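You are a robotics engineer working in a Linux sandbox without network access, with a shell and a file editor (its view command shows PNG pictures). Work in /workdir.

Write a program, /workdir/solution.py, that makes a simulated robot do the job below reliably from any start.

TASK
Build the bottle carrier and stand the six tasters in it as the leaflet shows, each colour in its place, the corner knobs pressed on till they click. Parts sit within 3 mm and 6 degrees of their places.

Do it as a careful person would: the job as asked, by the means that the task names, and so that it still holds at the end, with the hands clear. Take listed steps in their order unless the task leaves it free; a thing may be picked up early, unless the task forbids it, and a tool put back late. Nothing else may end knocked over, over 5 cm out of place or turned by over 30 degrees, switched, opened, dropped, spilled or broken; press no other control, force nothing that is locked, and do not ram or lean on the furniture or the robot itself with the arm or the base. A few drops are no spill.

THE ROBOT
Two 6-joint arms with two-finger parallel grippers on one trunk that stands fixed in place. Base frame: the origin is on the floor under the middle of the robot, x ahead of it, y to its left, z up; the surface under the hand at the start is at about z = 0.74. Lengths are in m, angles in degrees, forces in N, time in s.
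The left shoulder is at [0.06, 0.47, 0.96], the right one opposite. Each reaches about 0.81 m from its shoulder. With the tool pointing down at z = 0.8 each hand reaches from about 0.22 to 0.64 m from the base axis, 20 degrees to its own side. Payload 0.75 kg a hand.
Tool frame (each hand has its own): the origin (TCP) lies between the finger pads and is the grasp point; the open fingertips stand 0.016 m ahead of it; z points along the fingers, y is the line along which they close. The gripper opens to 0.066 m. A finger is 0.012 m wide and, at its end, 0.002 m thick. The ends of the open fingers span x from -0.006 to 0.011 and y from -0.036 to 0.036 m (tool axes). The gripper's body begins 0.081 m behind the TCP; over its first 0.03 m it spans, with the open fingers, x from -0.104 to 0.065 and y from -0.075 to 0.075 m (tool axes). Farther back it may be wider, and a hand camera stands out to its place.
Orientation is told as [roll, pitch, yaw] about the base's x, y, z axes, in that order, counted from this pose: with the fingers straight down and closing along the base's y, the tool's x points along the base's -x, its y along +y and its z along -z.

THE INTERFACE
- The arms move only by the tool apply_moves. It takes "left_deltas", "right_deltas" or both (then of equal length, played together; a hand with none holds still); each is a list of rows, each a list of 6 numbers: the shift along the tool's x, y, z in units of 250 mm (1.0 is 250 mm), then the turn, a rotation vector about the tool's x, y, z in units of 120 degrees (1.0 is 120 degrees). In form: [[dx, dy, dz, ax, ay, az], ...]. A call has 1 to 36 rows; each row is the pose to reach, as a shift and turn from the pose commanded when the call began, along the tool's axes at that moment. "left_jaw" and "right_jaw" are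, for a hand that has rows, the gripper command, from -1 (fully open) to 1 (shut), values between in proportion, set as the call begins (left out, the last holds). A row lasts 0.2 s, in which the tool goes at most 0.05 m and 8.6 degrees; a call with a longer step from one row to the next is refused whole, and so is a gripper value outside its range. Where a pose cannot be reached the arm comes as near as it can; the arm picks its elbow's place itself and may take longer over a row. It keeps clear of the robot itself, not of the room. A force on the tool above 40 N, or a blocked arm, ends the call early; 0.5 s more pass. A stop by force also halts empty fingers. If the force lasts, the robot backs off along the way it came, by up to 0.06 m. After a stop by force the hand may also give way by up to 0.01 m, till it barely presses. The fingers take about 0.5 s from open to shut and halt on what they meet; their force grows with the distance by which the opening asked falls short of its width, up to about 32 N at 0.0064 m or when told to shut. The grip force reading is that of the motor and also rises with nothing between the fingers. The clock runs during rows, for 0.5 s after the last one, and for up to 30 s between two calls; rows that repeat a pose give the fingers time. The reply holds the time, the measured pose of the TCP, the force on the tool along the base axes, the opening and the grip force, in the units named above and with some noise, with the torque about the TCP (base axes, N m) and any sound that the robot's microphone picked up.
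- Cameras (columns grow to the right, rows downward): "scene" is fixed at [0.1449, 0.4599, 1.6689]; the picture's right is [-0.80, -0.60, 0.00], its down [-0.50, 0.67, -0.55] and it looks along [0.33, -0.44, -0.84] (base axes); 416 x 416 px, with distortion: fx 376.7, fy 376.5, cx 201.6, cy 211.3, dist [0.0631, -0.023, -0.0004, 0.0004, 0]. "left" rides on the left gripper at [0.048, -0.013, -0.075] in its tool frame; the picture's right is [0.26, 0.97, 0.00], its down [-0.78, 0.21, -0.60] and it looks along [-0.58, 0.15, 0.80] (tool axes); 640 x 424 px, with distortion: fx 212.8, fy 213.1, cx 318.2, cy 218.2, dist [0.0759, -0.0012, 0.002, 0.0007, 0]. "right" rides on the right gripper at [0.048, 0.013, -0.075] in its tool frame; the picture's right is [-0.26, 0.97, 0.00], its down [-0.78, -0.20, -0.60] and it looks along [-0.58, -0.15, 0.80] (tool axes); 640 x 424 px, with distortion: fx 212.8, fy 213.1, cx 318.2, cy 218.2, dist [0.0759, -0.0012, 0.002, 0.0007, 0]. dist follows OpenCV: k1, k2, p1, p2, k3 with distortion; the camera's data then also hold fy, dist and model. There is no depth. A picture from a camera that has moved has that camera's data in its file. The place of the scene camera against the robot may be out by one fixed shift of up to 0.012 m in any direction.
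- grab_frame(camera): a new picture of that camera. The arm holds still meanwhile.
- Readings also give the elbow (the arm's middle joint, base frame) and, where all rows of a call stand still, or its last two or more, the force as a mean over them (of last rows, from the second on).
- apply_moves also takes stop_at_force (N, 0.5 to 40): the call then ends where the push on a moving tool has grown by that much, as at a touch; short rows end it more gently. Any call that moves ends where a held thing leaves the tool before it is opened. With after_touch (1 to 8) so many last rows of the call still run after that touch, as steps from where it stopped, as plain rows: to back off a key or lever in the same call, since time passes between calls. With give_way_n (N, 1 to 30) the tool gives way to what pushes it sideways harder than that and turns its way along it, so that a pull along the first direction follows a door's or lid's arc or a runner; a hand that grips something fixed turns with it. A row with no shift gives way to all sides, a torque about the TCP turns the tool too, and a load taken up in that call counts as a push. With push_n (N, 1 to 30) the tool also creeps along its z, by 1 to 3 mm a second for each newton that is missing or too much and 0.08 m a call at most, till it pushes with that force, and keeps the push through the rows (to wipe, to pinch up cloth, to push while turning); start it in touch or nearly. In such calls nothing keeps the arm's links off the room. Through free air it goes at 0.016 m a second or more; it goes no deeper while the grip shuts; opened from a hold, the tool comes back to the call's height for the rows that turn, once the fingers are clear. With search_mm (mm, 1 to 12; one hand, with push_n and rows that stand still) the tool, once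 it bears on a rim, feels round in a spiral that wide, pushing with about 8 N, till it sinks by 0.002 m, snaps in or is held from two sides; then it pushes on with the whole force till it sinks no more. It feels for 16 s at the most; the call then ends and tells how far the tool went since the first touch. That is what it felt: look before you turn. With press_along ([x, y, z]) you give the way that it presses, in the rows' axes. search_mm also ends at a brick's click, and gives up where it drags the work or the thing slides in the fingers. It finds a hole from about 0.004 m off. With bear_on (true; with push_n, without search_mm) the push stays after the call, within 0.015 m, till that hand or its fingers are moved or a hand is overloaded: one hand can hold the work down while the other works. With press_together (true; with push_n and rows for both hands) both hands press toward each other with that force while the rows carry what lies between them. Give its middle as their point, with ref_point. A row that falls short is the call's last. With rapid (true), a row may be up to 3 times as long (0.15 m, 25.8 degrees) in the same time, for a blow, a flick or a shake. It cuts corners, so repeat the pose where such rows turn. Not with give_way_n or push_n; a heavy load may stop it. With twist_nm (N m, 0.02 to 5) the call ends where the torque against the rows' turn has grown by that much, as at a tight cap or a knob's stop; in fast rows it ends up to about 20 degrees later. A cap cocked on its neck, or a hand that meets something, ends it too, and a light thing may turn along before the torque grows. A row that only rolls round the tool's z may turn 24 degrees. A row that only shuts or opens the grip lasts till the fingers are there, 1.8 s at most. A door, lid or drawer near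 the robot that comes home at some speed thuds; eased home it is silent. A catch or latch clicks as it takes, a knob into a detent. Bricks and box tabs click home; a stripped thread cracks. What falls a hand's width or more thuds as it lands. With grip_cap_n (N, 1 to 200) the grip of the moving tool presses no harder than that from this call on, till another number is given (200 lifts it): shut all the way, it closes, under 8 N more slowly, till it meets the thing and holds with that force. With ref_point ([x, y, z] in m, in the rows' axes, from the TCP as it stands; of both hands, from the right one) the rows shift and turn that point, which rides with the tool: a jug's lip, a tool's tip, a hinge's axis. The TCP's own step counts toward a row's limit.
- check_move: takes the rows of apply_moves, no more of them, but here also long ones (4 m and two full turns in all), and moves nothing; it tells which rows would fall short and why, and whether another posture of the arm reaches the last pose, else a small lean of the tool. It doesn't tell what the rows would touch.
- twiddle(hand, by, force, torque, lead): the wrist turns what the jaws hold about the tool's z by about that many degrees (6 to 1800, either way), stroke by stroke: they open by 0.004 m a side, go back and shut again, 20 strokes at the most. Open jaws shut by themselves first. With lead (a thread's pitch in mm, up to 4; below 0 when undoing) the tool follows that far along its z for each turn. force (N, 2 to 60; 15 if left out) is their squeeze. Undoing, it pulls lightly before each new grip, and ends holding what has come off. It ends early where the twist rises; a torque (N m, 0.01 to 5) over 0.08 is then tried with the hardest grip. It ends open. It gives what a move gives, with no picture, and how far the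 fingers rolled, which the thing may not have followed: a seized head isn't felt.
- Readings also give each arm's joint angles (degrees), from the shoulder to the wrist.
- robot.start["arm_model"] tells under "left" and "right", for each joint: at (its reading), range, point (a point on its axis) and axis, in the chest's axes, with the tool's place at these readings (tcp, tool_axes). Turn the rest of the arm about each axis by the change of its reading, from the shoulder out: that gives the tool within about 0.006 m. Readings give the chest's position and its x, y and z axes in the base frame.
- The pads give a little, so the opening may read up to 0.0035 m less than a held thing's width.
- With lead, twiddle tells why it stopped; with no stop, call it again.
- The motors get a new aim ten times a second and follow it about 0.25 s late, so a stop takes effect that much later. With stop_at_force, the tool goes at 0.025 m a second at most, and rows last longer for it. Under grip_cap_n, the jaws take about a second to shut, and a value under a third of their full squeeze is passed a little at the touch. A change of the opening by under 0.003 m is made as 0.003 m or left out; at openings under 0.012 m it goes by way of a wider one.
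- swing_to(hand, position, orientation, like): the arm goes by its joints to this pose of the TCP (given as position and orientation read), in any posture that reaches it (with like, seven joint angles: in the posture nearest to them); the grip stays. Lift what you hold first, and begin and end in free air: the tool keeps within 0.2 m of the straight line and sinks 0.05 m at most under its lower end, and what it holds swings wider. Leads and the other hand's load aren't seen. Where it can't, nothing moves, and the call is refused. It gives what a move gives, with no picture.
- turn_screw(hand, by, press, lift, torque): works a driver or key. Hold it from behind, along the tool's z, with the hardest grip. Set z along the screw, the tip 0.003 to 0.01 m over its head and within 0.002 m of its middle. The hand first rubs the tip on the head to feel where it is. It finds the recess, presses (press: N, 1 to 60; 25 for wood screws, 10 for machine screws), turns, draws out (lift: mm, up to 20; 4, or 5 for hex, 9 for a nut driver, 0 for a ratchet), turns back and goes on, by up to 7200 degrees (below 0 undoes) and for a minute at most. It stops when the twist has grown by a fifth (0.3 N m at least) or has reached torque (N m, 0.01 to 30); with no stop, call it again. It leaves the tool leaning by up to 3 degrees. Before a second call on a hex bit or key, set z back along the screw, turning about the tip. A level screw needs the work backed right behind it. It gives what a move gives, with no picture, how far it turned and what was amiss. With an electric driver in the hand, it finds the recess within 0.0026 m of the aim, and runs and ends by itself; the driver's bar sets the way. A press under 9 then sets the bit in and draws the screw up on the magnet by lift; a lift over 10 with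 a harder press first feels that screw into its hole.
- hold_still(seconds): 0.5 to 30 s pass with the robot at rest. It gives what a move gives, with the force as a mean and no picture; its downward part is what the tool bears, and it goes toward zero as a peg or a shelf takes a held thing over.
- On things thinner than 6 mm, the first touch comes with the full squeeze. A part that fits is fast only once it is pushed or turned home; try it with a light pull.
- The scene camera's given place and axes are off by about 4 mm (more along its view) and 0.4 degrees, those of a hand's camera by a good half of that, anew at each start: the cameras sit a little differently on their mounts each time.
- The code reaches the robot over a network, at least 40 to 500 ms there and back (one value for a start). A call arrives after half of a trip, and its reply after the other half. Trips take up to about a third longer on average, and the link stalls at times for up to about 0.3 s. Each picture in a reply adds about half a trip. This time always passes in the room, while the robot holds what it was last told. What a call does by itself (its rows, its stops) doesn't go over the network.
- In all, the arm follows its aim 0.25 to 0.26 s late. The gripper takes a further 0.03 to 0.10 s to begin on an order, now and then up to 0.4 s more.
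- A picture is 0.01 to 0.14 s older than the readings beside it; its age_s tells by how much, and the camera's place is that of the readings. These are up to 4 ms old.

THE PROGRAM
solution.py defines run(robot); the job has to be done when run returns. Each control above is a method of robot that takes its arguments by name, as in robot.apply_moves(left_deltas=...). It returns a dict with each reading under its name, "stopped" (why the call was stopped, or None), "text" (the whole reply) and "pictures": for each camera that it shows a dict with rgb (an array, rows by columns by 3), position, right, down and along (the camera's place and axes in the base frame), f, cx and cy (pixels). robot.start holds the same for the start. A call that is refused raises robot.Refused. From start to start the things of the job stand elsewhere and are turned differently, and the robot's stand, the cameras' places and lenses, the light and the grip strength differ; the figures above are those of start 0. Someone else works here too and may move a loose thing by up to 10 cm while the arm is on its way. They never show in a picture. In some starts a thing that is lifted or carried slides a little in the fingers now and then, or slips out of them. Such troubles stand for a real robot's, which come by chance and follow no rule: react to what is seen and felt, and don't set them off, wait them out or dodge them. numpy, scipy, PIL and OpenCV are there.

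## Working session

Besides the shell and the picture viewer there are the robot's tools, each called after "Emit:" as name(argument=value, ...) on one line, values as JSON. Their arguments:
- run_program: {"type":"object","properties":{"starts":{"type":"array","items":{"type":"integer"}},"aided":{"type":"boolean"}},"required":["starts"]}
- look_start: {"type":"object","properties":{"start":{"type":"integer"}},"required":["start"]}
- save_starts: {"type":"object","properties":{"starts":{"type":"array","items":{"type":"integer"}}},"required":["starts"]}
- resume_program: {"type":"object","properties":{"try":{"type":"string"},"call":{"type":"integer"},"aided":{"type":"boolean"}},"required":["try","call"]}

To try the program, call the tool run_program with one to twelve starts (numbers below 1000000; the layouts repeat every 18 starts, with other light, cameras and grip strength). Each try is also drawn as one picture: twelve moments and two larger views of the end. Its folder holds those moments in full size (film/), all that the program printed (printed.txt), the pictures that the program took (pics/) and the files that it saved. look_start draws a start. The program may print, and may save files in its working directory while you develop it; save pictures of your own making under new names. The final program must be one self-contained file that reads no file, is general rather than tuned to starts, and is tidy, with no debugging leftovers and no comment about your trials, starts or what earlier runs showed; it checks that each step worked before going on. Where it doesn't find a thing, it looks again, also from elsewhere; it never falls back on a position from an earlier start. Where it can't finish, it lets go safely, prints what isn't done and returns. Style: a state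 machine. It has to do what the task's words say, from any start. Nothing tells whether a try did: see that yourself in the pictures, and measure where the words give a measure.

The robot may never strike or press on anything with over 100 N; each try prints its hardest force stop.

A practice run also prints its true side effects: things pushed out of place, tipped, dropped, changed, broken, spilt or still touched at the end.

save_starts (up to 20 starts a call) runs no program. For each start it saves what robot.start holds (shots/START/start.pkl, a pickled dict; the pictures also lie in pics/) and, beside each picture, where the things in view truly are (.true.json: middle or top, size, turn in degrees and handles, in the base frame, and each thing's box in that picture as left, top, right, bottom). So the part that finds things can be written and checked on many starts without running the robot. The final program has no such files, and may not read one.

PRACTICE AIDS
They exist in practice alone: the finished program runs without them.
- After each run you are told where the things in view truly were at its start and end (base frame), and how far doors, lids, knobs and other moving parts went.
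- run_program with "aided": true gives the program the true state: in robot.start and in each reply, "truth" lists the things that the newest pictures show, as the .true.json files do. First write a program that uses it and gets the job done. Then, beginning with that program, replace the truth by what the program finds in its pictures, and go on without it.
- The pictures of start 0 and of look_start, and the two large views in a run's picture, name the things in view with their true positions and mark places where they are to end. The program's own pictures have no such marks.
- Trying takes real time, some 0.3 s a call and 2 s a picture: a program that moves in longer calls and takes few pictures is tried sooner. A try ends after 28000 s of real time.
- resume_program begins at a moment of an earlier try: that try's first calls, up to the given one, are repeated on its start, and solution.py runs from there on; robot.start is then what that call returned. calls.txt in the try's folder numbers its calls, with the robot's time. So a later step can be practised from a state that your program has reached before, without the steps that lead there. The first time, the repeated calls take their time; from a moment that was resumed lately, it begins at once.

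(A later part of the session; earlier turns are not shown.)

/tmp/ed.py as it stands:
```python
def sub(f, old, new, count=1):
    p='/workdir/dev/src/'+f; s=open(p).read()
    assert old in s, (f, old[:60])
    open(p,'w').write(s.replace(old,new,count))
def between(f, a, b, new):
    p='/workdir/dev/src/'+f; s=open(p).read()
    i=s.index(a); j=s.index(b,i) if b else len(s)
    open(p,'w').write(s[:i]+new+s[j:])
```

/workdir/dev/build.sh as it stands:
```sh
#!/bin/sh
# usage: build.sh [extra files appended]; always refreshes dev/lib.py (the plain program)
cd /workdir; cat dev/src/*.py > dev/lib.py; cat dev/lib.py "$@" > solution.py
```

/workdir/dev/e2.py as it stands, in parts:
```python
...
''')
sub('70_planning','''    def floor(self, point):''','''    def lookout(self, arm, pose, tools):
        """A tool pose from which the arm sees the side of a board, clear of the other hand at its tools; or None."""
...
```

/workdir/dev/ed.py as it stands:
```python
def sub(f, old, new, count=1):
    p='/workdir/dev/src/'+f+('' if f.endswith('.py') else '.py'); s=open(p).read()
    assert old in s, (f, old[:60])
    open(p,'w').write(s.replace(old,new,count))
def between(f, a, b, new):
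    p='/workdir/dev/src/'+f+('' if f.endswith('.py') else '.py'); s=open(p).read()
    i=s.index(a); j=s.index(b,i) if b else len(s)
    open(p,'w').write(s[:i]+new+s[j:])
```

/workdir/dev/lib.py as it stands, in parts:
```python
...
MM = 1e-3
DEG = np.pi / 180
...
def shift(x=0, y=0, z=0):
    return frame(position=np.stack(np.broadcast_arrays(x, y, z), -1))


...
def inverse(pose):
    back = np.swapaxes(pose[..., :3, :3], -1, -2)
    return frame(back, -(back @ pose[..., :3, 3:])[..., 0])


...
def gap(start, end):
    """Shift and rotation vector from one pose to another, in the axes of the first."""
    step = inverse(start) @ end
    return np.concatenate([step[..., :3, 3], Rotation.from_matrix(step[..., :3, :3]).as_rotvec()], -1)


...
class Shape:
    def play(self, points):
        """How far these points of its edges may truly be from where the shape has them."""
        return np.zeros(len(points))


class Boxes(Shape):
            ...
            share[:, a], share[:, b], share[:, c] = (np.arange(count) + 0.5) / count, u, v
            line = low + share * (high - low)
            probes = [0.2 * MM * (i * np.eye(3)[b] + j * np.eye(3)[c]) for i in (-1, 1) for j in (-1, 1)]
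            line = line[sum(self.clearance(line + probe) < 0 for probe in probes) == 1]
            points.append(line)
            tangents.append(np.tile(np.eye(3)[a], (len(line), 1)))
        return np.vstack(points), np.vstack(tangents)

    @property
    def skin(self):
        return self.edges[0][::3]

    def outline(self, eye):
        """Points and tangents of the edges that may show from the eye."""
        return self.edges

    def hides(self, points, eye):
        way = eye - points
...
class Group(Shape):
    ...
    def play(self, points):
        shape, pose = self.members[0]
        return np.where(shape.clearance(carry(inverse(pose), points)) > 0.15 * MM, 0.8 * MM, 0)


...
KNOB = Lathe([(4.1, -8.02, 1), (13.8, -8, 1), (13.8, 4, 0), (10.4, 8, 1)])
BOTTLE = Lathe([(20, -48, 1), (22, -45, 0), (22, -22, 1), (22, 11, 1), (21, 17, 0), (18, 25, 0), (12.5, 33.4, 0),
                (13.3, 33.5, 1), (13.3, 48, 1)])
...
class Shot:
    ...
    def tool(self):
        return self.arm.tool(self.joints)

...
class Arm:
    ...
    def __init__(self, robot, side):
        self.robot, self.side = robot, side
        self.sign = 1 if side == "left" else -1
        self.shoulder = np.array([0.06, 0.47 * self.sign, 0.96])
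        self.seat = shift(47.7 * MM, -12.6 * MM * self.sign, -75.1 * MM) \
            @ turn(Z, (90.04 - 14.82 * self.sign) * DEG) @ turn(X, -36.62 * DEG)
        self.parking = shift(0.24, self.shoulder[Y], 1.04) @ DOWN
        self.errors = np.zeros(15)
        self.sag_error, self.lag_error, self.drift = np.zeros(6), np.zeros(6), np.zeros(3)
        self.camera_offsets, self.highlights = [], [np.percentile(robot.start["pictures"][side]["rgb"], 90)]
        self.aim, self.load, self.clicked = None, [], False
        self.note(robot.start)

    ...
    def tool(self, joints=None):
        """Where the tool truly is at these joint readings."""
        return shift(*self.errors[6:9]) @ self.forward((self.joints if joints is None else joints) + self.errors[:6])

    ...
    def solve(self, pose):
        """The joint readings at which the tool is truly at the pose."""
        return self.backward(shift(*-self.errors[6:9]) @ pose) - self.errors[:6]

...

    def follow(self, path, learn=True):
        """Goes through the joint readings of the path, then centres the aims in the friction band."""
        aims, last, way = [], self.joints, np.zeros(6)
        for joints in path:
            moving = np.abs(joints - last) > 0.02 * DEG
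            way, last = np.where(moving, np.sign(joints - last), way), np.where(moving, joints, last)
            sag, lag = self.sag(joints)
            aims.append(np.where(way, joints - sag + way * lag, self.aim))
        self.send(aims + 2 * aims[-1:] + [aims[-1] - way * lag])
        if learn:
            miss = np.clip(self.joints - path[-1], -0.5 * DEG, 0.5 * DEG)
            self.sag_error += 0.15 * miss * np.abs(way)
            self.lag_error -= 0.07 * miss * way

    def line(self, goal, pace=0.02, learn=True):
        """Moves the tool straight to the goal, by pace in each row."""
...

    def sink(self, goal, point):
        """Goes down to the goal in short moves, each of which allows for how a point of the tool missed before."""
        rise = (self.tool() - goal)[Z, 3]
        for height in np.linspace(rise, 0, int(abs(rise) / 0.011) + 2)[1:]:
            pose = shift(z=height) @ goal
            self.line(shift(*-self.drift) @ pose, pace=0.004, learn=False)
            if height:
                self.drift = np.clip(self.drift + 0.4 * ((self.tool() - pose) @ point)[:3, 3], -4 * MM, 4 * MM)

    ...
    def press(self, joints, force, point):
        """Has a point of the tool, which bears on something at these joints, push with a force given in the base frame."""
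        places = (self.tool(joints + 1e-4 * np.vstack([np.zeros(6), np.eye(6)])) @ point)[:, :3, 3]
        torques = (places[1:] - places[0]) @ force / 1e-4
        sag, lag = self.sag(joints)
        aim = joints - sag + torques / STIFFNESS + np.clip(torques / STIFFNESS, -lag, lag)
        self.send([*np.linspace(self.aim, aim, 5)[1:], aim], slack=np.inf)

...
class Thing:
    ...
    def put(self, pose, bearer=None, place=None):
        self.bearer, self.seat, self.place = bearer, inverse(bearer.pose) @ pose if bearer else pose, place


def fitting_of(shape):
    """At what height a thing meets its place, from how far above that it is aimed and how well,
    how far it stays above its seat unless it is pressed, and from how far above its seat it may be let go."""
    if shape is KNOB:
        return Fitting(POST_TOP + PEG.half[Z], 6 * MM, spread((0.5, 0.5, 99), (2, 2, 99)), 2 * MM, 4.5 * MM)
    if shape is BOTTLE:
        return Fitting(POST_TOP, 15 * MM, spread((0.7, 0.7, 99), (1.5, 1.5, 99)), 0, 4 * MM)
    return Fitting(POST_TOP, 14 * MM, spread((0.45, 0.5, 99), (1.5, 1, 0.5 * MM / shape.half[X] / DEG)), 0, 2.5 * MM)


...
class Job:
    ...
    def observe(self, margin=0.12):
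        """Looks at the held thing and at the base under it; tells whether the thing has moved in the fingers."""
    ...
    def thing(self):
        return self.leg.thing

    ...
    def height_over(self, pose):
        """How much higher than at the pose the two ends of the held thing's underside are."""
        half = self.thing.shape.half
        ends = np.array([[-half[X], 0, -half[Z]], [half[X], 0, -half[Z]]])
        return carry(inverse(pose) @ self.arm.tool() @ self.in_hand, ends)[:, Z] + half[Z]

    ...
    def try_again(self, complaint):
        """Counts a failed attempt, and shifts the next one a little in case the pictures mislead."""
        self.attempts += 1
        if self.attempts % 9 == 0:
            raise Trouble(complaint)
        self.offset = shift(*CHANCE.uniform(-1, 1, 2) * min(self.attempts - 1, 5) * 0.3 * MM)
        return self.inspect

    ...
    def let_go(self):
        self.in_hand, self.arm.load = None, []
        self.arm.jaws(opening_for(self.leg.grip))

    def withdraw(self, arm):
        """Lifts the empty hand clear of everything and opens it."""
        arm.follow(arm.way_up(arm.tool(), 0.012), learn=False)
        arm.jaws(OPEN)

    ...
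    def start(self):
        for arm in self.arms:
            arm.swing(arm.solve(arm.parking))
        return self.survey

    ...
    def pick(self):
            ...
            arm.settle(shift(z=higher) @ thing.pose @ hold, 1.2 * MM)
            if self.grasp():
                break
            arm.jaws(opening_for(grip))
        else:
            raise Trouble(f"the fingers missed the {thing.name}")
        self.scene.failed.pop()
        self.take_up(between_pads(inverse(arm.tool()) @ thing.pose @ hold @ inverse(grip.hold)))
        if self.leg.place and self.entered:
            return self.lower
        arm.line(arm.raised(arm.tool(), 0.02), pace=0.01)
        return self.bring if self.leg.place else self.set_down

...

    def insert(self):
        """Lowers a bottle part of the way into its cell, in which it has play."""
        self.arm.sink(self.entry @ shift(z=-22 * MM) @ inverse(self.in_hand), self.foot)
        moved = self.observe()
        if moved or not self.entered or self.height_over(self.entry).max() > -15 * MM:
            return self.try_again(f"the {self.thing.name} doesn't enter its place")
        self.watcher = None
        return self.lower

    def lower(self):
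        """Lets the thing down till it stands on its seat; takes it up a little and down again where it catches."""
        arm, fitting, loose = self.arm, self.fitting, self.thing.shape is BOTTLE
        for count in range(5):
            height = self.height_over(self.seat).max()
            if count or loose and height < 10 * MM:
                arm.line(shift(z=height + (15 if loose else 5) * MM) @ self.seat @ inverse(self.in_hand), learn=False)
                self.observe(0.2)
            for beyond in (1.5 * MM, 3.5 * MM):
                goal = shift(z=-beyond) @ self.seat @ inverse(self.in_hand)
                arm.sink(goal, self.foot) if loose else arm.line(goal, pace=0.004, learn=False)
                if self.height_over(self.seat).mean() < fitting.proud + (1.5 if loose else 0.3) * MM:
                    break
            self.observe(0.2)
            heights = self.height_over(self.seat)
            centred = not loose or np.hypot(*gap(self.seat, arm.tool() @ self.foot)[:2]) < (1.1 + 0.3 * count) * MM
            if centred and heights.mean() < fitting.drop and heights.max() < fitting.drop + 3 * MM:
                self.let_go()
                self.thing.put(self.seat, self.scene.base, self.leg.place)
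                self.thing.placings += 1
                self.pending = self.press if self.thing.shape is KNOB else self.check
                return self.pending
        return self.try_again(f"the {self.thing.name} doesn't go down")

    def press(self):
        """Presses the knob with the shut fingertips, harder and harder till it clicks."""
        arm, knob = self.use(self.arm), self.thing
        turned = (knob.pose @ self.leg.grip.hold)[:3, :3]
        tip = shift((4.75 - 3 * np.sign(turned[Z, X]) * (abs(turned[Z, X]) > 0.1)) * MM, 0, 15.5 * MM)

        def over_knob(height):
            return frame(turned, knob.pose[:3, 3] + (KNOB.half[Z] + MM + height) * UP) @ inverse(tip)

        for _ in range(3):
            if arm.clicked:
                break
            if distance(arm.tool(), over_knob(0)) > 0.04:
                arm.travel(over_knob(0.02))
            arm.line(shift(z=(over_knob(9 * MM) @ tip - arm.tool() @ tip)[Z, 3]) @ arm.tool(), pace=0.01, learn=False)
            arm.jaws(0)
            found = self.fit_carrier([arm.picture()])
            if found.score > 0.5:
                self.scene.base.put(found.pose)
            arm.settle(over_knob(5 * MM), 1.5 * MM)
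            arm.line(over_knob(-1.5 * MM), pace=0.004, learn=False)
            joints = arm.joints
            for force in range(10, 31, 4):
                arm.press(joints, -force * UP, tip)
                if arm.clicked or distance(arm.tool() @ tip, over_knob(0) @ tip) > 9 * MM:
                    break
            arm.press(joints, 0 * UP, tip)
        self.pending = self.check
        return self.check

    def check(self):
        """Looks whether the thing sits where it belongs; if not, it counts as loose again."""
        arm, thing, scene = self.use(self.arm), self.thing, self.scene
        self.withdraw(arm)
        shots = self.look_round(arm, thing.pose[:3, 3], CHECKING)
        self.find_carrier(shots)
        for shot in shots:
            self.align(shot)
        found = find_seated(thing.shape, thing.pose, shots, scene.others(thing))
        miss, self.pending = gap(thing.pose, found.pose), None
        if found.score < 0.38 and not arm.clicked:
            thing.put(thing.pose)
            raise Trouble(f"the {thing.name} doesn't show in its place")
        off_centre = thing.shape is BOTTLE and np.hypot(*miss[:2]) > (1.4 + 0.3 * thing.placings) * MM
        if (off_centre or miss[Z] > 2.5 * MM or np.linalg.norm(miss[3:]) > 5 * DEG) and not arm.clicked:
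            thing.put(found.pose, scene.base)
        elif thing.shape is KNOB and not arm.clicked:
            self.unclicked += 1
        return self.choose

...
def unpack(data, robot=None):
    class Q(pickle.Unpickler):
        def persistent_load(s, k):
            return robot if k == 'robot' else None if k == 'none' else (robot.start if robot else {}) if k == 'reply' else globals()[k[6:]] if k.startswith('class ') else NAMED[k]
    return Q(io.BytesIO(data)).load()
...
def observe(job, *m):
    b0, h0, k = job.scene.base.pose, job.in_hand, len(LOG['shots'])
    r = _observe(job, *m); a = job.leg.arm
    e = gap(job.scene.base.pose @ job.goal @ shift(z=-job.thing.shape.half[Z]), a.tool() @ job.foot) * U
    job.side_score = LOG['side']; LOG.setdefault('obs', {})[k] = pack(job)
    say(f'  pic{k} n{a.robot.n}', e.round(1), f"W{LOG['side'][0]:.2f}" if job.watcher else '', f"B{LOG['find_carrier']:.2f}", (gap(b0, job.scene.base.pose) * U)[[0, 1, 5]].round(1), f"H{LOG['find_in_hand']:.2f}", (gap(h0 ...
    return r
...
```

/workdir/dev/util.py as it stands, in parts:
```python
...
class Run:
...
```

Emit:
run_program(starts=[66,70], aided=true)

```text
start 66: the program ran to its end; ended at 2218 s after 1070 calls; force stops 0; side effects: none; picture: runs/042_start66/film.png
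truly, at the start (base frame, m): carrier base middle [0.479, 0.083, 0.782], turned 66.0 degrees; side slat middle [0.394, 0.339, 0.765], turned -87.0 degrees; side slat middle [0.43, 0.341, 0.765], turned -87.0 degrees; side slat middle [0.466, 0.343, 0.765], turned -87.0 degrees; side slat middle [0.502, 0.344, 0.765], turned -87.0 degrees; long divider middle [0.538, 0.346, 0.772], turned -87.0 degrees; short divider middle [0.574, 0.348, 0.772], turned -87.0 degrees; short divider middle [0.61, 0.35, 0.772], turned -87.0 degrees; end board middle [0.646, 0.352, 0.78], turned -87.0 degrees; end board middle [0.682, 0.354, 0.78], turned -87.0 degrees; berry taster bottle middle [0.408, -0.107, 0.788], turned -49.0 degrees; ginger taster bottle middle [0.523, -0.307, 0.798], turned 154.0 degrees; lime taster bottle middle [0.715, -0.306, 0.788], turned -165.0 degrees; lime taster bottle middle [0.56, -0.181, 0.798], turned -176.0 degrees; ginger taster bottle middle [0.647, -0.215, 0.798], turned 97.0 degrees; berry taster bottle middle [0.394, -0.186, 0.788], turned -169.0 degrees
truly, at the end (base frame, m): carrier base middle [0.437, 0.113, 0.782], turned 89.0 degrees; side slat middle [0.394, 0.339, 0.765], turned -87.0 degrees; side slat middle [0.43, 0.341, 0.765], turned -87.0 degrees; side slat middle [0.466, 0.343, 0.765], turned -87.0 degrees; side slat middle [0.502, 0.344, 0.765], turned -87.0 degrees; long divider middle [0.538, 0.346, 0.772], turned -87.0 degrees; short divider middle [0.574, 0.348, 0.772], turned -87.0 degrees; short divider middle [0.61, 0.35, 0.772], turned -87.0 degrees; end board middle [0.646, 0.352, 0.78], turned -87.0 degrees; end board middle [0.682, 0.354, 0.78], turned -87.0 degrees; berry taster bottle middle [0.467,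 0.166, 0.802], turned -135.0 degrees; ginger taster bottle middle [0.465, 0.112, 0.802], turned 34.0 degrees; lime taster bottle middle [0.413, 0.167, 0.802], turned -143.0 degrees; lime taster bottle middle [0.463, 0.06, 0.802], turned -100.0 degrees; ginger taster bottle middle [0.413, 0.116, 0.802], turned 160.0 degrees; berry taster bottle middle [0.41, 0.063, 0.802], turned -139.0 degrees
pick: the right arm didn't get there: stopped in row 6 (right hand): the held thing left the tool; the commanded pose is now the measured one

start 70: the program ran to its end; ended at 1709 s after 916 calls; force stops 0; side effects: none; picture: runs/042_start70/film.png
truly, at the start (base frame, m): carrier base middle [0.523, 0.001, 0.782], turned 68.0 degrees; side slat middle [0.31, 0.325, 0.765], turned -88.0 degrees; side slat middle [0.346, 0.326, 0.765], turned -88.0 degrees; side slat middle [0.382, 0.327, 0.765], turned -88.0 degrees; side slat middle [0.418, 0.328, 0.765], turned -88.0 degrees; long divider middle [0.454, 0.329, 0.772], turned -88.0 degrees; short divider middle [0.49, 0.33, 0.772], turned -88.0 degrees; short divider middle [0.526, 0.331, 0.772], turned -88.0 degrees; end board middle [0.562, 0.332, 0.78], turned -88.0 degrees; end board middle [0.598, 0.333, 0.78], turned -88.0 degrees; berry taster bottle middle [0.444, -0.198, 0.798], turned 92.0 degrees; ginger taster bottle middle [0.364, -0.384, 0.798], turned 154.0 degrees; lime taster bottle middle [0.522, -0.38, 0.798], turned -102.0 degrees; lime taster bottle middle [0.624, -0.277, 0.788], turned 60.0 degrees; ginger taster bottle middle [0.529, -0.172, 0.798], turned 161.0 degrees; berry taster bottle middle [0.463, -0.265, 0.798], turned 0.0 degrees
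truly, at the end (base frame, m): carrier base middle [0.36, 0.038, 0.782], turned 66.0 degrees; side slat middle [0.31, 0.325, 0.765], turned -88.0 degrees; side slat middle [0.346, 0.326, 0.765], turned -88.0 degrees; side slat middle [0.382, 0.327, 0.765], turned -88.0 degrees; side slat middle [0.418, 0.328, 0.765], turned -88.0 degrees; long divider middle [0.454, 0.329, 0.772], turned -88.0 degrees; short divider middle [0.49, 0.33, 0.772], turned -88.0 degrees; short divider middle [0.526, 0.331, 0.772], turned -88.0 degrees; end board middle [0.562, 0.332, 0.78], turned -88.0 degrees; end board middle [0.598, 0.333, 0.78], turned -88.0 degrees; berry taster bottle middle [0.316, 0.0, 0.802], turned 92.0 degrees; ginger taster bottle middle [0.337, 0.051, 0.802], turned 168.0 degrees; lime taster bottle middle [0.363, -0.02, 0.802], turned -102.0 degrees; lime taster bottle middle [0.356, 0.096, 0.802], turned 89.0 degrees; ginger taster bottle middle [0.384, 0.029, 0.802], turned -169.0 degrees; berry taster bottle middle [0.407, 0.078, 0.802], turned 30.0 degrees
```

```bash
cd /workdir/dev; cat > t_sink.py <<'E'
import pickle,glob,sys,numpy as np
np.set_printoptions(precision=2,suppress=True,linewidth=200)
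E=[]
for d in glob.glob(f'/workdir/runs/{int(sys.argv[1]):03d}_*'): E+=pickle.load(open(d+'/log.pkl','rb'))['err']
for v in sorted({e[1] for e in E}):
    R=[e for e in E if e[1]==v]; O=[e[2] for e in R]
    inn=[o[o[:,-1]<.042] for o in O]; lat=np.concatenate([np.hypot(o[:,0],o[:,1]) for o in inn])*1e3; mx=np.array([np.hypot(o[:,0],o[:,1]).max() for o in inn])*1e3
    fin=np.array([np.hypot(*o[-1,:2]) for o in O])*1e3; end=np.array([np.hypot(*e[3][:2]) for e in R])*1e3; A=np.vstack(inn)
    print(v,len(R),'rms %.2f max-per-descent mean %.2f max %.2f | last rms %.2f max %.2f | after dip rms %.2f max %.2f | z sd %.2f tilt max %.1f'%(np.sqrt((lat**2).mean()),mx.mean(),mx.max(),np.sqrt((fin**2).mean()),fin.max(),np.sqrt((end**2).mean()),end.max(),A[:,2].std()*1e3,np.degrees(np.hypot(A[:,3],A[:,4])).max()))
    print('   jerr sd',np.degrees(A[:,12:18].std(0)),'mean',np.degrees(A[:,12:18].mean(0)),'step',np.degrees(np.abs(A[:,6:12]).mean(0)))
    print('   by step',np.array([np.sqrt(np.mean([o[k,0]**2+o[k,1]**2 for o in O if len(o)>k])) for k in range(min(len(o) for o in O))])*1e3)
E
python t_sink.py 42
```

```text
A 36 rms 1.52 max-per-descent mean 2.45 max 3.92 | last rms 1.55 max 3.57 | after dip rms 1.58 max 3.01 | z sd 2.06 tilt max 0.9
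   jerr sd [0.05 0.23 0.4  0.14 0.31 0.16] mean [ 0.   -0.02 -0.   -0.    0.   -0.  ] step [0.04 0.32 0.64 0.13 0.86 0.21]
   by step [1.73 1.74 1.59 1.86 1.56 1.19 1.6  1.44 1.58 1.46 1.48 1.65]
B 24 rms 1.66 max-per-descent mean 2.34 max 3.56 | last rms 1.49 max 2.74 | after dip rms 1.71 max 3.53 | z sd 1.83 tilt max 0.6
   jerr sd [0.06 0.28 0.51 0.15 0.32 0.17] mean [-0.    0.01 -0.07 -0.01  0.05 -0.01] step [0.04 0.49 1.15 0.16 1.56 0.32]
   by step [2.13 1.24 1.44 1.87 1.7  1.51 1.66]
C 24 rms 1.99 max-per-descent mean 3.42 max 7.60 | last rms 1.71 max 4.23 | after dip rms 2.01 max 4.87 | z sd 3.32 tilt max 4.4
   jerr sd [0.06 0.32 0.56 0.14 0.39 0.11] mean [-0.01  0.    0.01  0.01  0.02 -0.01] step [0.06 0.57 0.01 0.   0.38 0.23]
   by step [2.89 1.9  2.08 2.28 2.17 2.22 1.64 2.16 2.07 2.09 2.27 1.7 ]
D 24 rms 1.59 max-per-descent mean 2.26 max 4.14 | last rms 1.56 max 2.93 | after dip rms 1.64 max 3.09 | z sd 2.44 tilt max 0.8
   jerr sd [0.1  0.36 0.75 0.21 0.56 0.27] mean [-0.01  0.33 -0.72  0.09  0.63 -0.11] step [0.08 0.38 1.87 0.25 2.17 0.45]
   by step [1.99 1.22 1.55 1.22 1.77 1.71 1.5 ]
```

```bash
cd /workdir/dev; cat > t_tmp.py <<'E'
import pickle,glob,sys,numpy as np
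np.set_printoptions(precision=2,suppress=True,linewidth=200)
E=[]
for d in glob.glob(f'/workdir/runs/042_*'): E+=pickle.load(open(d+'/log.pkl','rb'))['err']
for v,k in (('A',7),('C',7),('A',20)):
    e=[e for e in E if e[1]==v][k]; print(v,e[0],np.degrees(e[4]))
    for o in e[2]: print((o[:3]*1e3).round(1),'cmd',np.degrees(o[[6,7,8,9,10]]),'did',np.degrees(o[[6,7,8,9,10]]+o[[12,13,14,15,16]]))
A=np.vstack([e[2][3:] for e in E if e[1]=='A']); print(np.corrcoef(A[:,12:18].T))
for v in 'AB':
  O=[e[2] for e in E if e[1]==v]
  print(v,'autocorr',[np.corrcoef(np.concatenate([o[:-1,j] for o in O]),np.concatenate([o[1:,j] for o in O]))[0,1].round(2) for j in (0,1,2,12,13,14,15,16)])
E
python t_tmp.py
```

```text
A right [ 62.09  53.02  47.12 -12.44  56.64  40.93]
[ 0.7  0.6 -3.5] cmd [ 0.08 -0.48  2.06 -0.47 -1.62] did [ 0.    0.14  1.51 -0.32 -1.6 ]
[ 0.2  1.  -3.3] cmd [ 0.08 -0.62  1.65 -0.24 -1.09] did [ 0.03 -0.62  2.3  -0.11 -1.95]
[-0.2 -1.   4. ] cmd [ 0.05  0.03  0.37 -0.21 -0.17] did [ 0.01  0.03 -0.44 -0.15  0.86]
[0.3 2.4 3.5] cmd [ 0.04  0.07  1.77 -0.15 -2.03] did [ 0.19  0.54  0.25 -0.3  -1.13]
[-0.2  1.5 -1.5] cmd [-0.15 -0.37  2.4   0.06 -1.87] did [-0.16 -0.06  2.11  0.32 -2.02]
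[ 0.8 -0.  -1.8] cmd [ 0.01 -0.17  1.12 -0.34 -0.79] did [-0.01  0.12  0.91 -0.45 -0.81]
[-1.8  0.1 -1.6] cmd [ 0.02 -0.11  0.97  0.01 -0.9 ] did [-0.   -0.15  1.28  0.4  -1.08]
[ 0.6 -0.6  0.5] cmd [ 0.02  0.23  0.41 -0.49 -0.71] did [ 0.01  0.05  0.69 -0.69 -0.84]
[-0.  -0.1 -5.1] cmd [ 0.01  0.4   0.39  0.1  -0.73] did [ 0.02  0.78  0.64  0.01 -1.23]
[-0.1  0.1  0.3] cmd [-0.01 -0.12  0.37 -0.02 -0.35] did [ 0.01 -0.24  0.55 -0.12 -0.44]
[-2.  -0.9 -1. ] cmd [-0.03  0.39  0.4   0.   -0.73] did [-0.01  0.32  0.63  0.28 -0.62]
[-0.7  0.   0.6] cmd [-0.02  0.37  0.3  -0.38 -0.92] did [-0.    0.23  0.42 -0.27 -0.91]
[-0.7 -0.8  1.9] cmd [-0.02  0.45  0.37 -0.21 -0.8 ] did [-0.02  0.01  0.87 -0.2  -0.84]
C right [62.62 46.18 57.46  0.05 75.73 67.11]
[1.4 1.8 2.1] cmd [-0.06  0.63  0.    0.   -0.53] did [-0.01  0.5  -0.15 -0.17 -0.74]
[-0.5 -0.5  0.8] cmd [0.04 0.86 0.   0.   0.  ] did [ 0.02  0.93 -0.29  0.07  0.48]
[-1.1 -0.1 -0.8] cmd [-0.02  0.7   0.    0.   -0.49] did [-0.02  0.79  0.02  0.17 -0.42]
[ 0.  -1.2 -0.3] cmd [-0.1   0.52  0.    0.   -0.4 ] did [-0.07  0.56  0.01 -0.16 -0.21]
[-0.7 -0.  -2.1] cmd [ 0.06  0.57  0.    0.   -0.54] did [ 0.03  1.02 -0.36  0.17 -0.27]
[ 0.7 -0.3  1.4] cmd [-0.06  0.    0.    0.    0.  ] did [-0.11  0.02  0.4  -0.05 -0.56]
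[-0.2 -0.4  1.2] cmd [ 0.08  0.75  0.    0.   -0.44] did [ 0.21  0.56  0.14 -0.25 -0.38]
[-0.9  1.4  1.7] cmd [ 0.01  0.72  0.    0.   -0.55] did [ 0.04  0.57  0.01  0.23 -0.59]
[ 0.8  2.4 -3.3] cmd [-0.16  0.77  0.    0.   -0.34] did [-0.05  1.32 -0.33 -0.12 -0.72]
[0.5 1.8 3.8] cmd [-0.04  0.    0.    0.    0.4 ] did [ 0.02 -0.1  -0.04 -0.04  0.24]
[0.2 1.  2.6] cmd [-0.04  0.99  0.    0.   -0.32] did [-0.1   0.69  0.12  0.17 -0.41]
[0.2 1.  2.2] cmd [-0.03  0.86  0.    0.   -0.42] did [ 0.    0.34  0.57 -0.   -0.92]
[-0.7 -0.5 -1.6] cmd [-0.03  0.82  0.    0.   -0.42] did [-0.02  1.03 -0.01  0.04 -0.36]
A left [-27.86  52.52  49.07 -21.95  97.04 -45.11]
[ 0.4 -1.8 -1.2] cmd [-0.04 -0.37  1.93 -0.14 -1.29] did [-0.3  -0.06  1.49  0.03 -1.33]
[-1.5 -0.1  0.5] cmd [ 0.26 -0.24  1.43 -0.08 -0.99] did [ 0.11 -0.31  1.5   0.   -0.78]
[-0.9  0.7 -1.7] cmd [ 0.14  0.18  0.86 -0.01 -1.2 ] did [ 0.27  0.12  1.36 -0.16 -1.44]
[ 0.2  0.  -1.5] cmd [-0.12  0.19  0.37  0.23 -0.73] did [-0.02  0.13  0.81  0.1  -1.16]
[-0.9  0.7  0.2] cmd [-0.1   0.24  0.37  0.19 -0.52] did [-0.06  0.16  0.53  0.15 -0.41]
[-0.6 -1.5 -0.4] cmd [-0.04  0.28  0.6   0.09 -1.03] did [-0.13  0.26  0.73 -0.06 -1.21]
[ 1.9 -0.2 -0.4] cmd [ 0.09  0.25  0.58  0.2  -0.71] did [ 0.08  0.55  0.01  0.37 -0.62]
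[0.4 0.3 0.3] cmd [ 0.01 -0.04  1.22 -0.12 -0.96] did [-0.    0.08  0.91 -0.03 -0.74]
[-0.4 -0.7  0.6] cmd [ 0.01  0.16  0.92 -0.06 -1.07] did [ 0.02  0.01  1.1  -0.21 -1.17]
[-0.9 -0.2  1.2] cmd [-0.    0.45  0.38  0.19 -0.74] did [ 0.    0.33  0.44  0.06 -0.57]
[0.3 0.1 0.1] cmd [-0.    0.45  0.46  0.16 -0.98] did [-0.02  0.54  0.27  0.23 -0.86]
[-1.   0.8  0.3] cmd [ 0.01  0.26  0.67 -0.04 -0.91] did [ 0.    0.07  1.    0.   -0.92]
[-0.7  0.1 -0.1] cmd [ 0.01  0.56  0.11 -0.02 -0.77] did [ 0.    0.46  0.35 -0.07 -0.86]
[[ 1.    0.04  0.06 -0.22 -0.09  0.37]
 [ 0.04  1.   -0.56 -0.04  0.21 -0.1 ]
 [ 0.06 -0.56  1.   -0.03 -0.74  0.18]
 [-0.22 -0.04 -0.03  1.    0.04 -0.52]
 [-0.09  0.21 -0.74  0.04  1.   -0.07]
 [ 0.37 -0.1   0.18 -0.52 -0.07  1.  ]]
A autocorr [np.float64(-0.02), np.float64(-0.08), np.float64(-0.02), np.float64(0.2), np.float64(0.2), np.float64(0.1), np.float64(-0.19), np.float64(-0.09)]
B autocorr [np.float64(-0.04), np.float64(-0.04), np.float64(-0.12), np.float64(0.04), np.float64(0.13), np.float64(0.05), np.float64(-0.16), np.float64(-0.09)]
```

```bash
cd /workdir/dev; cat > t_tmp.py <<'E'
import pickle,glob,sys,numpy as np
np.set_printoptions(precision=2,suppress=True,linewidth=200)
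E=[]
for d in glob.glob(f'/workdir/runs/042_*'): E+=pickle.load(open(d+'/log.pkl','rb'))['err']
R=[]
for side,v,o,e,q in E:
    c,s=np.cos(q[0]),np.sin(q[0]); M=np.array([[c,s,0],[-s,c,0],[0,0,1]]); R.append(np.r_[M@o[-1,:3],M@e]*1e3)
R=np.array(R); print('pre mean',R[:,:3].mean(0),'sd',R[:,:3].std(0),'post mean',R[:,3:].mean(0),'sd',R[:,3:].std(0),'diff sd',(R[:,3:]-R[:,:3]).std(0))
A=[]
for side,v,o,e,q in E:
    if v in 'AB':
        c,s=np.cos(q[0]),np.sin(q[0]); M=np.array([[c,s,0],[-s,c,0],[0,0,1]]); A.append(o[2:,:3]@M.T*1e3)
A=np.vstack(A); print(A.mean(0),A.std(0),np.corrcoef(A.T))
E
python t_tmp.py; sed -n '/pic37[0-9]/p' ../runs/041_start46/said.txt | cut -c1-160 | head -20; grep -n "n11[34][0-9]" ../runs/041_start46/said.txt | cut -c1-150
```

```text
pre mean [-0.07 -0.05  0.36] sd [1.38 0.75 2.02] post mean [-0.13 -0.21  1.81] sd [1.56 0.7  1.67] diff sd [1.51 0.55 2.2 ]
[0.04 0.02 0.17] [1.38 0.75 2.23] [[ 1.    0.03  0.42]
 [ 0.03  1.   -0.08]
 [ 0.42 -0.08  1.  ]]
  pic370 n1132 [-3.6 -0.4 10.2 -0.1  0.9  0. ]  B0.70 [-0.3  0.2 -0. ] H0.52  F -3.0 T dz-1 t2
  pic371 n1136 [ 2.1  0.   2.  -0.1 -0.   0.2]  B0.66 [ 0.1 -0.3 -0. ] H0.45  F -2.2 T dz-2 t1
  pic372 n1138 [-1.   0.7 14.5  0.2  0.2  0.1]  B0.68 [ 0.2  0.2 -0. ] H0.55  F -1.1 T dz-2 t1
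  pic373 n1142 [ 2.9  0.5  1.7  0.  -0.3  0. ]  B0.65 [ 0.2  0.1 -0. ] H0.33  F -0.6 T dz-2 t1
[1142 inspect red bottle r pic374]
  pic374 n1145 [-3.3  1.6 81.3  0.3  0.5 -0.5]  B0.78 [ 0.  -0.2  0.3] H0.81  F 0.5 T dz-3 t2
[1145 insert red bottle r pic375]
  pic375 n1150 [ 0.1 -0.1 36.4 -0.1  0.5  0.4]  B0.69 [ 0.1  0.2 -0.2] H0.73  F -2.4 T dz-1 t2
[1150 lower red bottle r pic376]
  pic376 n1155 [ 1.4  0.3  1.5 -0.1  0.2 -0. ]  B0.65 [-0.  -0.  -0.1] H0.56  F -0.6 T dz-0 t2
  pic377 n1157 [-1.5 -0.3 12.8  0.   0.5 -0. ]  B0.71 [-0.1 -0.   0. ] H0.63  F -3.2 T dz-1 t2
  pic378 n1160 [ 1.2  0.5  1.3 -0.   0.2  0.1]  B0.67 [ 0.   0.2 -0. ] H0.54  F -0.3 T dz-1 t2
[1161 check red bottle r pic379]
440:  pic369 n1130 [ 3.4  1.2  1.3 -0.  -0.1 -0. ]  B0.65 [-0. -0.  0.] H0.44  F 2.8 T dz-2 t1
441:  pic370 n1132 [-3.6 -0.4 10.2 -0.1  0.9  0. ]  B0.70 [-0.3  0.2 -0. ] H0.52  F -3.0 T dz-1 t2
442:  pic371 n1136 [ 2.1  0.   2.  -0.1 -0.   0.2]  B0.66 [ 0.1 -0.3 -0. ] H0.45  F -2.2 T dz-2 t1
443:  pic372 n1138 [-1.   0.7 14.5  0.2  0.2  0.1]  B0.68 [ 0.2  0.2 -0. ] H0.55  F -1.1 T dz-2 t1
444:  pic373 n1142 [ 2.9  0.5  1.7  0.  -0.3  0. ]  B0.65 [ 0.2  0.1 -0. ] H0.33  F -0.6 T dz-2 t1
446:  pic374 n1145 [-3.3  1.6 81.3  0.3  0.5 -0.5]  B0.78 [ 0.  -0.2  0.3] H0.81  F 0.5 T dz-3 t2
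```

```bash
cd /workdir/dev; python - <<'E'
from ed import *
sub('40_arm','self.sag_error, self.lag_error, self.drift = np.zeros(6), np.zeros(6), np.zeros(3)','self.sag_error, self.lag_error, self.droop = np.zeros((3, 6))')
sub('40_arm','def follow(self, path, learn=True):','def follow(self, path, learn=True, droop=0):')
sub('40_arm','joints - sag + way * lag, self.aim))','joints - sag - droop + way * lag, self.aim))')
between('40_arm','    def sink(self','    @property\n    def points','''    def sink(self, goal):
        """Goes down to the goal in short moves, learning how the joints droop under their load; stops if held up."""
        rise = (self.tool() - goal)[Z, 3]
        for height in np.linspace(rise, 0, int(abs(rise) / 0.01) + 2)[1:]:
            joints = self.solve(shift(z=height) @ goal)
            self.follow([joints], learn=False, droop=self.droop)
            if (self.tool() - goal)[Z, 3] > height + 8 * MM:
                return
            if height:
                self.droop = np.clip(self.droop + 0.3 * (self.joints - joints), -DEG, DEG)

''')
between('80_job','    def insert(self):','    def press(self):','''    def lower(self):
        """Lets the thing down till it stands on its seat; takes it up a little and down again where it catches."""
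        arm, fitting = self.arm, self.fitting
        for count in range(5):
            if count:
                height = self.height_over(self.seat).max() + 5 * MM
                arm.line(shift(z=height) @ self.seat @ inverse(self.in_hand), learn=False)
                self.observe(0.2)
            for beyond in (1.5 * MM, 3.5 * MM):
                arm.line(shift(z=-beyond) @ self.seat @ inverse(self.in_hand), pace=0.004, learn=False)
                if self.height_over(self.seat).mean() < fitting.proud + 0.3 * MM:
                    break
            self.observe(0.2)
            heights = self.height_over(self.seat)
            if heights.mean() < fitting.drop and heights.max() < fitting.drop + 3 * MM:
                return self.leave_in_place()
        return self.try_again(f"the {self.thing.name} doesn't go down")

    def insert(self):
        """Lowers a bottle part of the way into its cell, in which it has play."""
        self.arm.sink(self.entry @ shift(z=-22 * MM) @ inverse(self.in_hand))
        if self.observe() or not self.entered or self.height_over(self.entry).max() > -15 * MM:
            return self.try_again(f"the {self.thing.name} doesn't enter its cell")
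        self.watcher = None
        return self.centre

    def centre(self):
        """Lowers a bottle to just over the floor, and lets go once it hangs in the middle of its cell."""
        for count in range(12):
            self.arm.sink(shift(z=3 * MM) @ self.seat @ inverse(self.in_hand))
            height = self.height_over(self.seat).mean()
            if count == 0 and self.observe(0.2) or height > 11 * MM:
                break
            aside = np.hypot(*gap(self.seat, self.arm.tool() @ self.foot)[:2])
            if aside < (0.9 + 0.1 * count) * MM and height < self.fitting.drop:
                return self.leave_in_place()
        return self.try_again(f"the {self.thing.name} doesn't go down")

''')
sub('80_job','''    def withdraw(self, arm):''','''    def leave_in_place(self):
        """Lets go of the thing on its seat; returns the state that it has to pass next."""
        self.let_go()
        self.thing.put(self.seat, self.scene.base, self.leg.place)
        self.thing.placings += 1
        self.pending = self.press if self.thing.shape is KNOB else self.check
        return self.pending

    def withdraw(self, arm):''')
sub('80_job','''        if self.leg.place and self.entered:
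            return self.lower
''','''        if self.leg.place and self.entered:
            return self.centre if thing.shape is BOTTLE else self.lower
''')
sub('80_job','(1.4 + 0.3 * thing.placings)','(1.6 + 0.3 * thing.placings)')
sub('70_planning','(1.5, 1.5, 99)), 0, 4 * MM)','(1.5, 1.5, 99)), 0, 5.5 * MM)')
E
grep -n "TROUBLE" -B8 ../runs/041_start66/said.txt | cut -c1-170; grep -n "TROUBLE" -B4 ../runs/041_start46/said.txt ../runs/041_start45/said.txt -h | cut -c1-170;  grep -n "knob" ../runs/041_start66/said.txt | grep -E "pick|set_down|bring" | cut -c1-60 | tr '\n' ' '
```

```text
230-[613 pick knob r pic214]
231-  find_again pic214 0.85 74 [ 0.3  0.9  1.  -0.2 -1.5  0. ]
232-  find_again pic215 0.69 93 [-0.4  0.2 -0.3  0.1  0.6 -0. ]
233-  find_again pic215 0.76 166 [ 0.4 -0.2  0.2 -0.1 -0.2  0. ]
234-[621 set_down knob r pic216]
235-  find_again pic219 0.48 267 [-0.5 -0.7 -0.2 -2.6 -0.2  0. ]
236-[635 choose knob r pic220]
237-[635 pick knob r pic220]
238:TROUBLE pick the knob isn't where it was
200-  seated 0.87 [ 0.1  0.3  1.6 -1.3  0.6  0. ]
201-[530 choose knob r pic197]
202-[530 pick knob r pic197]
203-  find_again pic197 0.94 90 [ 0.2  0.3 -0.6  0.3 -1.2  0. ]
204:TROUBLE pick the knob isn't where it was
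--
407-[1030 pick yellow bottle r pic327]
408-  find_again pic327 0.83 236 [-3.3 -0.4 -0.9  1.  -1.7  0. ]
409-  find_again pic328 0.74 239 [ 1.  -0.1 -0.3  0.   0.  -0. ]
410-  find_again pic328 0.75 476 [-0.2 -0.   0.1  0.1 -0.5  0. ]
411:TROUBLE pick this is no yellow bottle
188:[536 pick knob r pic196] 192:[546 bring knob r pic198] 209:[573 pick knob r pic205] 213:[581 bring knob r pic207] 230:[613 pick knob r pic214] 234:[621 set_down knob r pic216] 237:[635 pick knob r pic220] 238:TROUBLE pick the knob isn't where it was 243:[687 pick knob r pic240] 247:[697 set_down knob r pic242] 250:[710 pick knob r pic246] 254:[719 set_down knob r pic248] 257:[731 pick knob r pic252] 261:[742 set_down knob r pic254] 264:[754 pick knob r pic258] 268:[762 set_down knob r pic260] 271:[774 pick knob r pic264] 275:[782 set_down knob r pic266] 278:[794 pick knob r pic270] 282:[802 set_down knob r pic272] 285:[814 pick knob r pic276] 289:[822 set_down knob r pic278] 292:[834 pick knob r pic282] 296:[842 set_down knob r pic284] 299:[854 pick knob r pic288] 303:[862 set_down knob r pic290] 306:[874 pick knob r pic294] 310:[885 set_down knob r pic296] 313:[897 pick knob l pic300] 317:[907 bring knob l pic302] 349:[995 pick knob r pic322] 353:[1006 set_down knob r pic324] 356:[1018 pick knob r pic328] 360:[1026 set_down knob r pic330] 363:[1038 pick knob l pic334] 367:[1049 bring knob l pic336] 
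```

```bash
cd /workdir/dev; ./build.sh; cat hook.py >> lib.py; cat > legs.py <<'E'
# usage: legs.py run start [name] : the legs as planned
from util import *
R=Run(sys.argv[1],int(sys.argv[2]),final=False); name=sys.argv[3] if len(sys.argv)>3 else ''
tl=lambda p:round(np.degrees(np.arccos(np.clip(p[2,2],-1,1))))
for m in R.log['marks']:
    if m[1]=='pick':
        L=unpack(m[3])[0].leg
        if name in L.thing.name: print(m[0],'pic',m[2],L.thing.name,L.arm.side[0],'cost %.1f'%L.cost,(L.start[:3,3]*1e3).round(),tl(L.thing.pose),'tool',180-tl(L.start@L.grip.hold),'->',(L.end[:3,3]*1e3).round(),tl(L.end),'tool',180-tl(L.end@L.grip.hold),'PLACE' if L.place else '')
E
OMP_NUM_THREADS=1 python legs.py 41 66 knob; sed -n 236,372p ../runs/041_start66/said.txt | grep -E "find_again|set_down" | awk '/set_down/{f=1;next} f{printf "%s %s %s | ", $2,$3,$4; f=0}'; echo; OMP_NUM_THREADS=1 python legs.py 41 46 knob; cat obs.py
```

```text
536 pic 196 knob r cost 3.8 [ 426. -305.  755.] 36 tool 12 -> [487.  40. 822.] 0 tool 24 PLACE
573 pic 205 knob r cost 8.4 [ 536. -232.  757.] 2 tool 40 -> [373.  40. 821.] 0 tool 40 PLACE
613 pic 214 knob r cost 25.2 [646. -35. 748.] 179 tool 48 -> [ 400. -290.  754.] 90 tool 42 
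635 pic 220 knob r cost 11.7 [ 402. -292.  749.] 2 tool 0 -> [400. -20. 748.] 0 tool 0 
687 pic 240 knob r cost 17.3 [ 402. -291.  754.] 89 tool 1 -> [400. -20. 754.] 30 tool 58 
710 pic 246 knob r cost 11.8 [401. -20. 748.] 1 tool 8 -> [400. -20. 748.] 0 tool 8 
731 pic 252 knob r cost 11.8 [402. -19. 748.] 1 tool 8 -> [400. -20. 748.] 0 tool 8 
754 pic 258 knob r cost 11.8 [402. -18. 748.] 1 tool 8 -> [400. -20. 748.] 0 tool 8 
774 pic 264 knob r cost 11.8 [401. -18. 748.] 1 tool 8 -> [400. -20. 748.] 0 tool 8 
794 pic 270 knob r cost 11.8 [402. -18. 748.] 1 tool 8 -> [400. -20. 748.] 0 tool 8 
814 pic 276 knob r cost 11.8 [402. -19. 748.] 1 tool 8 -> [400. -20. 748.] 0 tool 8 
834 pic 282 knob r cost 11.8 [402. -18. 748.] 1 tool 8 -> [400. -20. 748.] 0 tool 8 
854 pic 288 knob r cost 11.8 [402. -18. 748.] 1 tool 8 -> [400. -20. 748.] 0 tool 8 
874 pic 294 knob r cost 11.8 [402. -20. 748.] 1 tool 8 -> [400. -20. 748.] 0 tool 8 
897 pic 300 knob l cost 5.5 [399. -20. 748.] 1 tool 0 -> [490. 205. 822.] 0 tool 0 PLACE
995 pic 322 knob r cost 15.5 [ 643. -137.  758.] 2 tool 32 -> [400. -20. 754.] 30 tool 2 
1018 pic 328 knob r cost 12.7 [397.  -3. 748.] 1 tool 8 -> [400. -20. 748.] 0 tool 8 
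1038 pic 334 knob l cost 5.9 [401. -18. 748.] 1 tool 0 -> [375. 207. 821.] 0 tool 0 PLACE
pic245 0.97 265 | pic251 0.96 253 | pic257 0.97 258 | pic263 0.97 255 | pic269 0.96 254 | pic275 0.97 253 | pic281 0.96 257 | pic287 0.96 253 | pic293 0.96 253 | pic299 0.97 255 | pic315 0.73 814 | pic321 0.71 829 | pic327 0.98 264 | pic333 0.96 256 | 
487 pic 188 knob r cost 2.5 [ 368. -365.  757.] 1 tool 0 -> [277.   3. 822.] 0 tool 0 PLACE
530 pic 197 knob r cost 3.3 [ 332. -198.  748.] 0 tool 16 -> [279. 116. 823.] 0 tool 16 PLACE
586 pic 218 knob r cost 2.7 [ 288. -148.  748.] 0 tool 8 -> [444.  -1. 822.] 0 tool 8 PLACE
625 pic 227 knob r cost 9.9 [ 503. -148.  754.] 89 tool 7 -> [475. -95. 754.] 90 tool 6 
645 pic 233 knob r cost 7.3 [475. -96. 754.] 89 tool 57 -> [280. 116. 823.] 0 tool 32 PLACE
732 pic 254 knob r cost 5.7 [ 610. -321.  748.] 1 tool 0 -> [295. -65. 748.] 0 tool 0 
752 pic 260 knob l cost 2.9 [295. -66. 748.] 2 tool 0 -> [446. 112. 823.] 0 tool 0 PLACE
# obs.py run start pics... : overlays of carrier and held thing (hand view, and side view if any)
from util import *
R=Run(int(sys.argv[1]),int(sys.argv[2]),final=False); ims=[]
for i in map(int,sys.argv[3:]):
    s=R[i]
    if i in R.log.get('obs',{}):
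        job=unpack(R.log['obs'][i]); S=job.scene; held=(job.thing.shape,s.tool@job.in_hand)
        im=view(s,[(BASE,S.base.pose),held],z=1,others=[held]+S.others(S.base,job.thing))
        if getattr(job,'watcher',None):
            cv2.putText(im,str(i),(5,20),0,.7,(0,255,255),2); ims.append(im)
            w=R[i+1]; w.correction=S.base.pose@inverse(S.base.pose@motion(job.side_score[1])); w.screens=[(HAND_BULK,s.tool)]
            im=view(w,[(BASE,S.base.pose),held],z=2,others=[held]+S.others(S.base,job.thing),crop=(640,424))
    else: im=view(s)
    cv2.putText(im,str(i),(5,20),0,.7,(0,255,255),2); ims.append(im)
save(ims,2)
```

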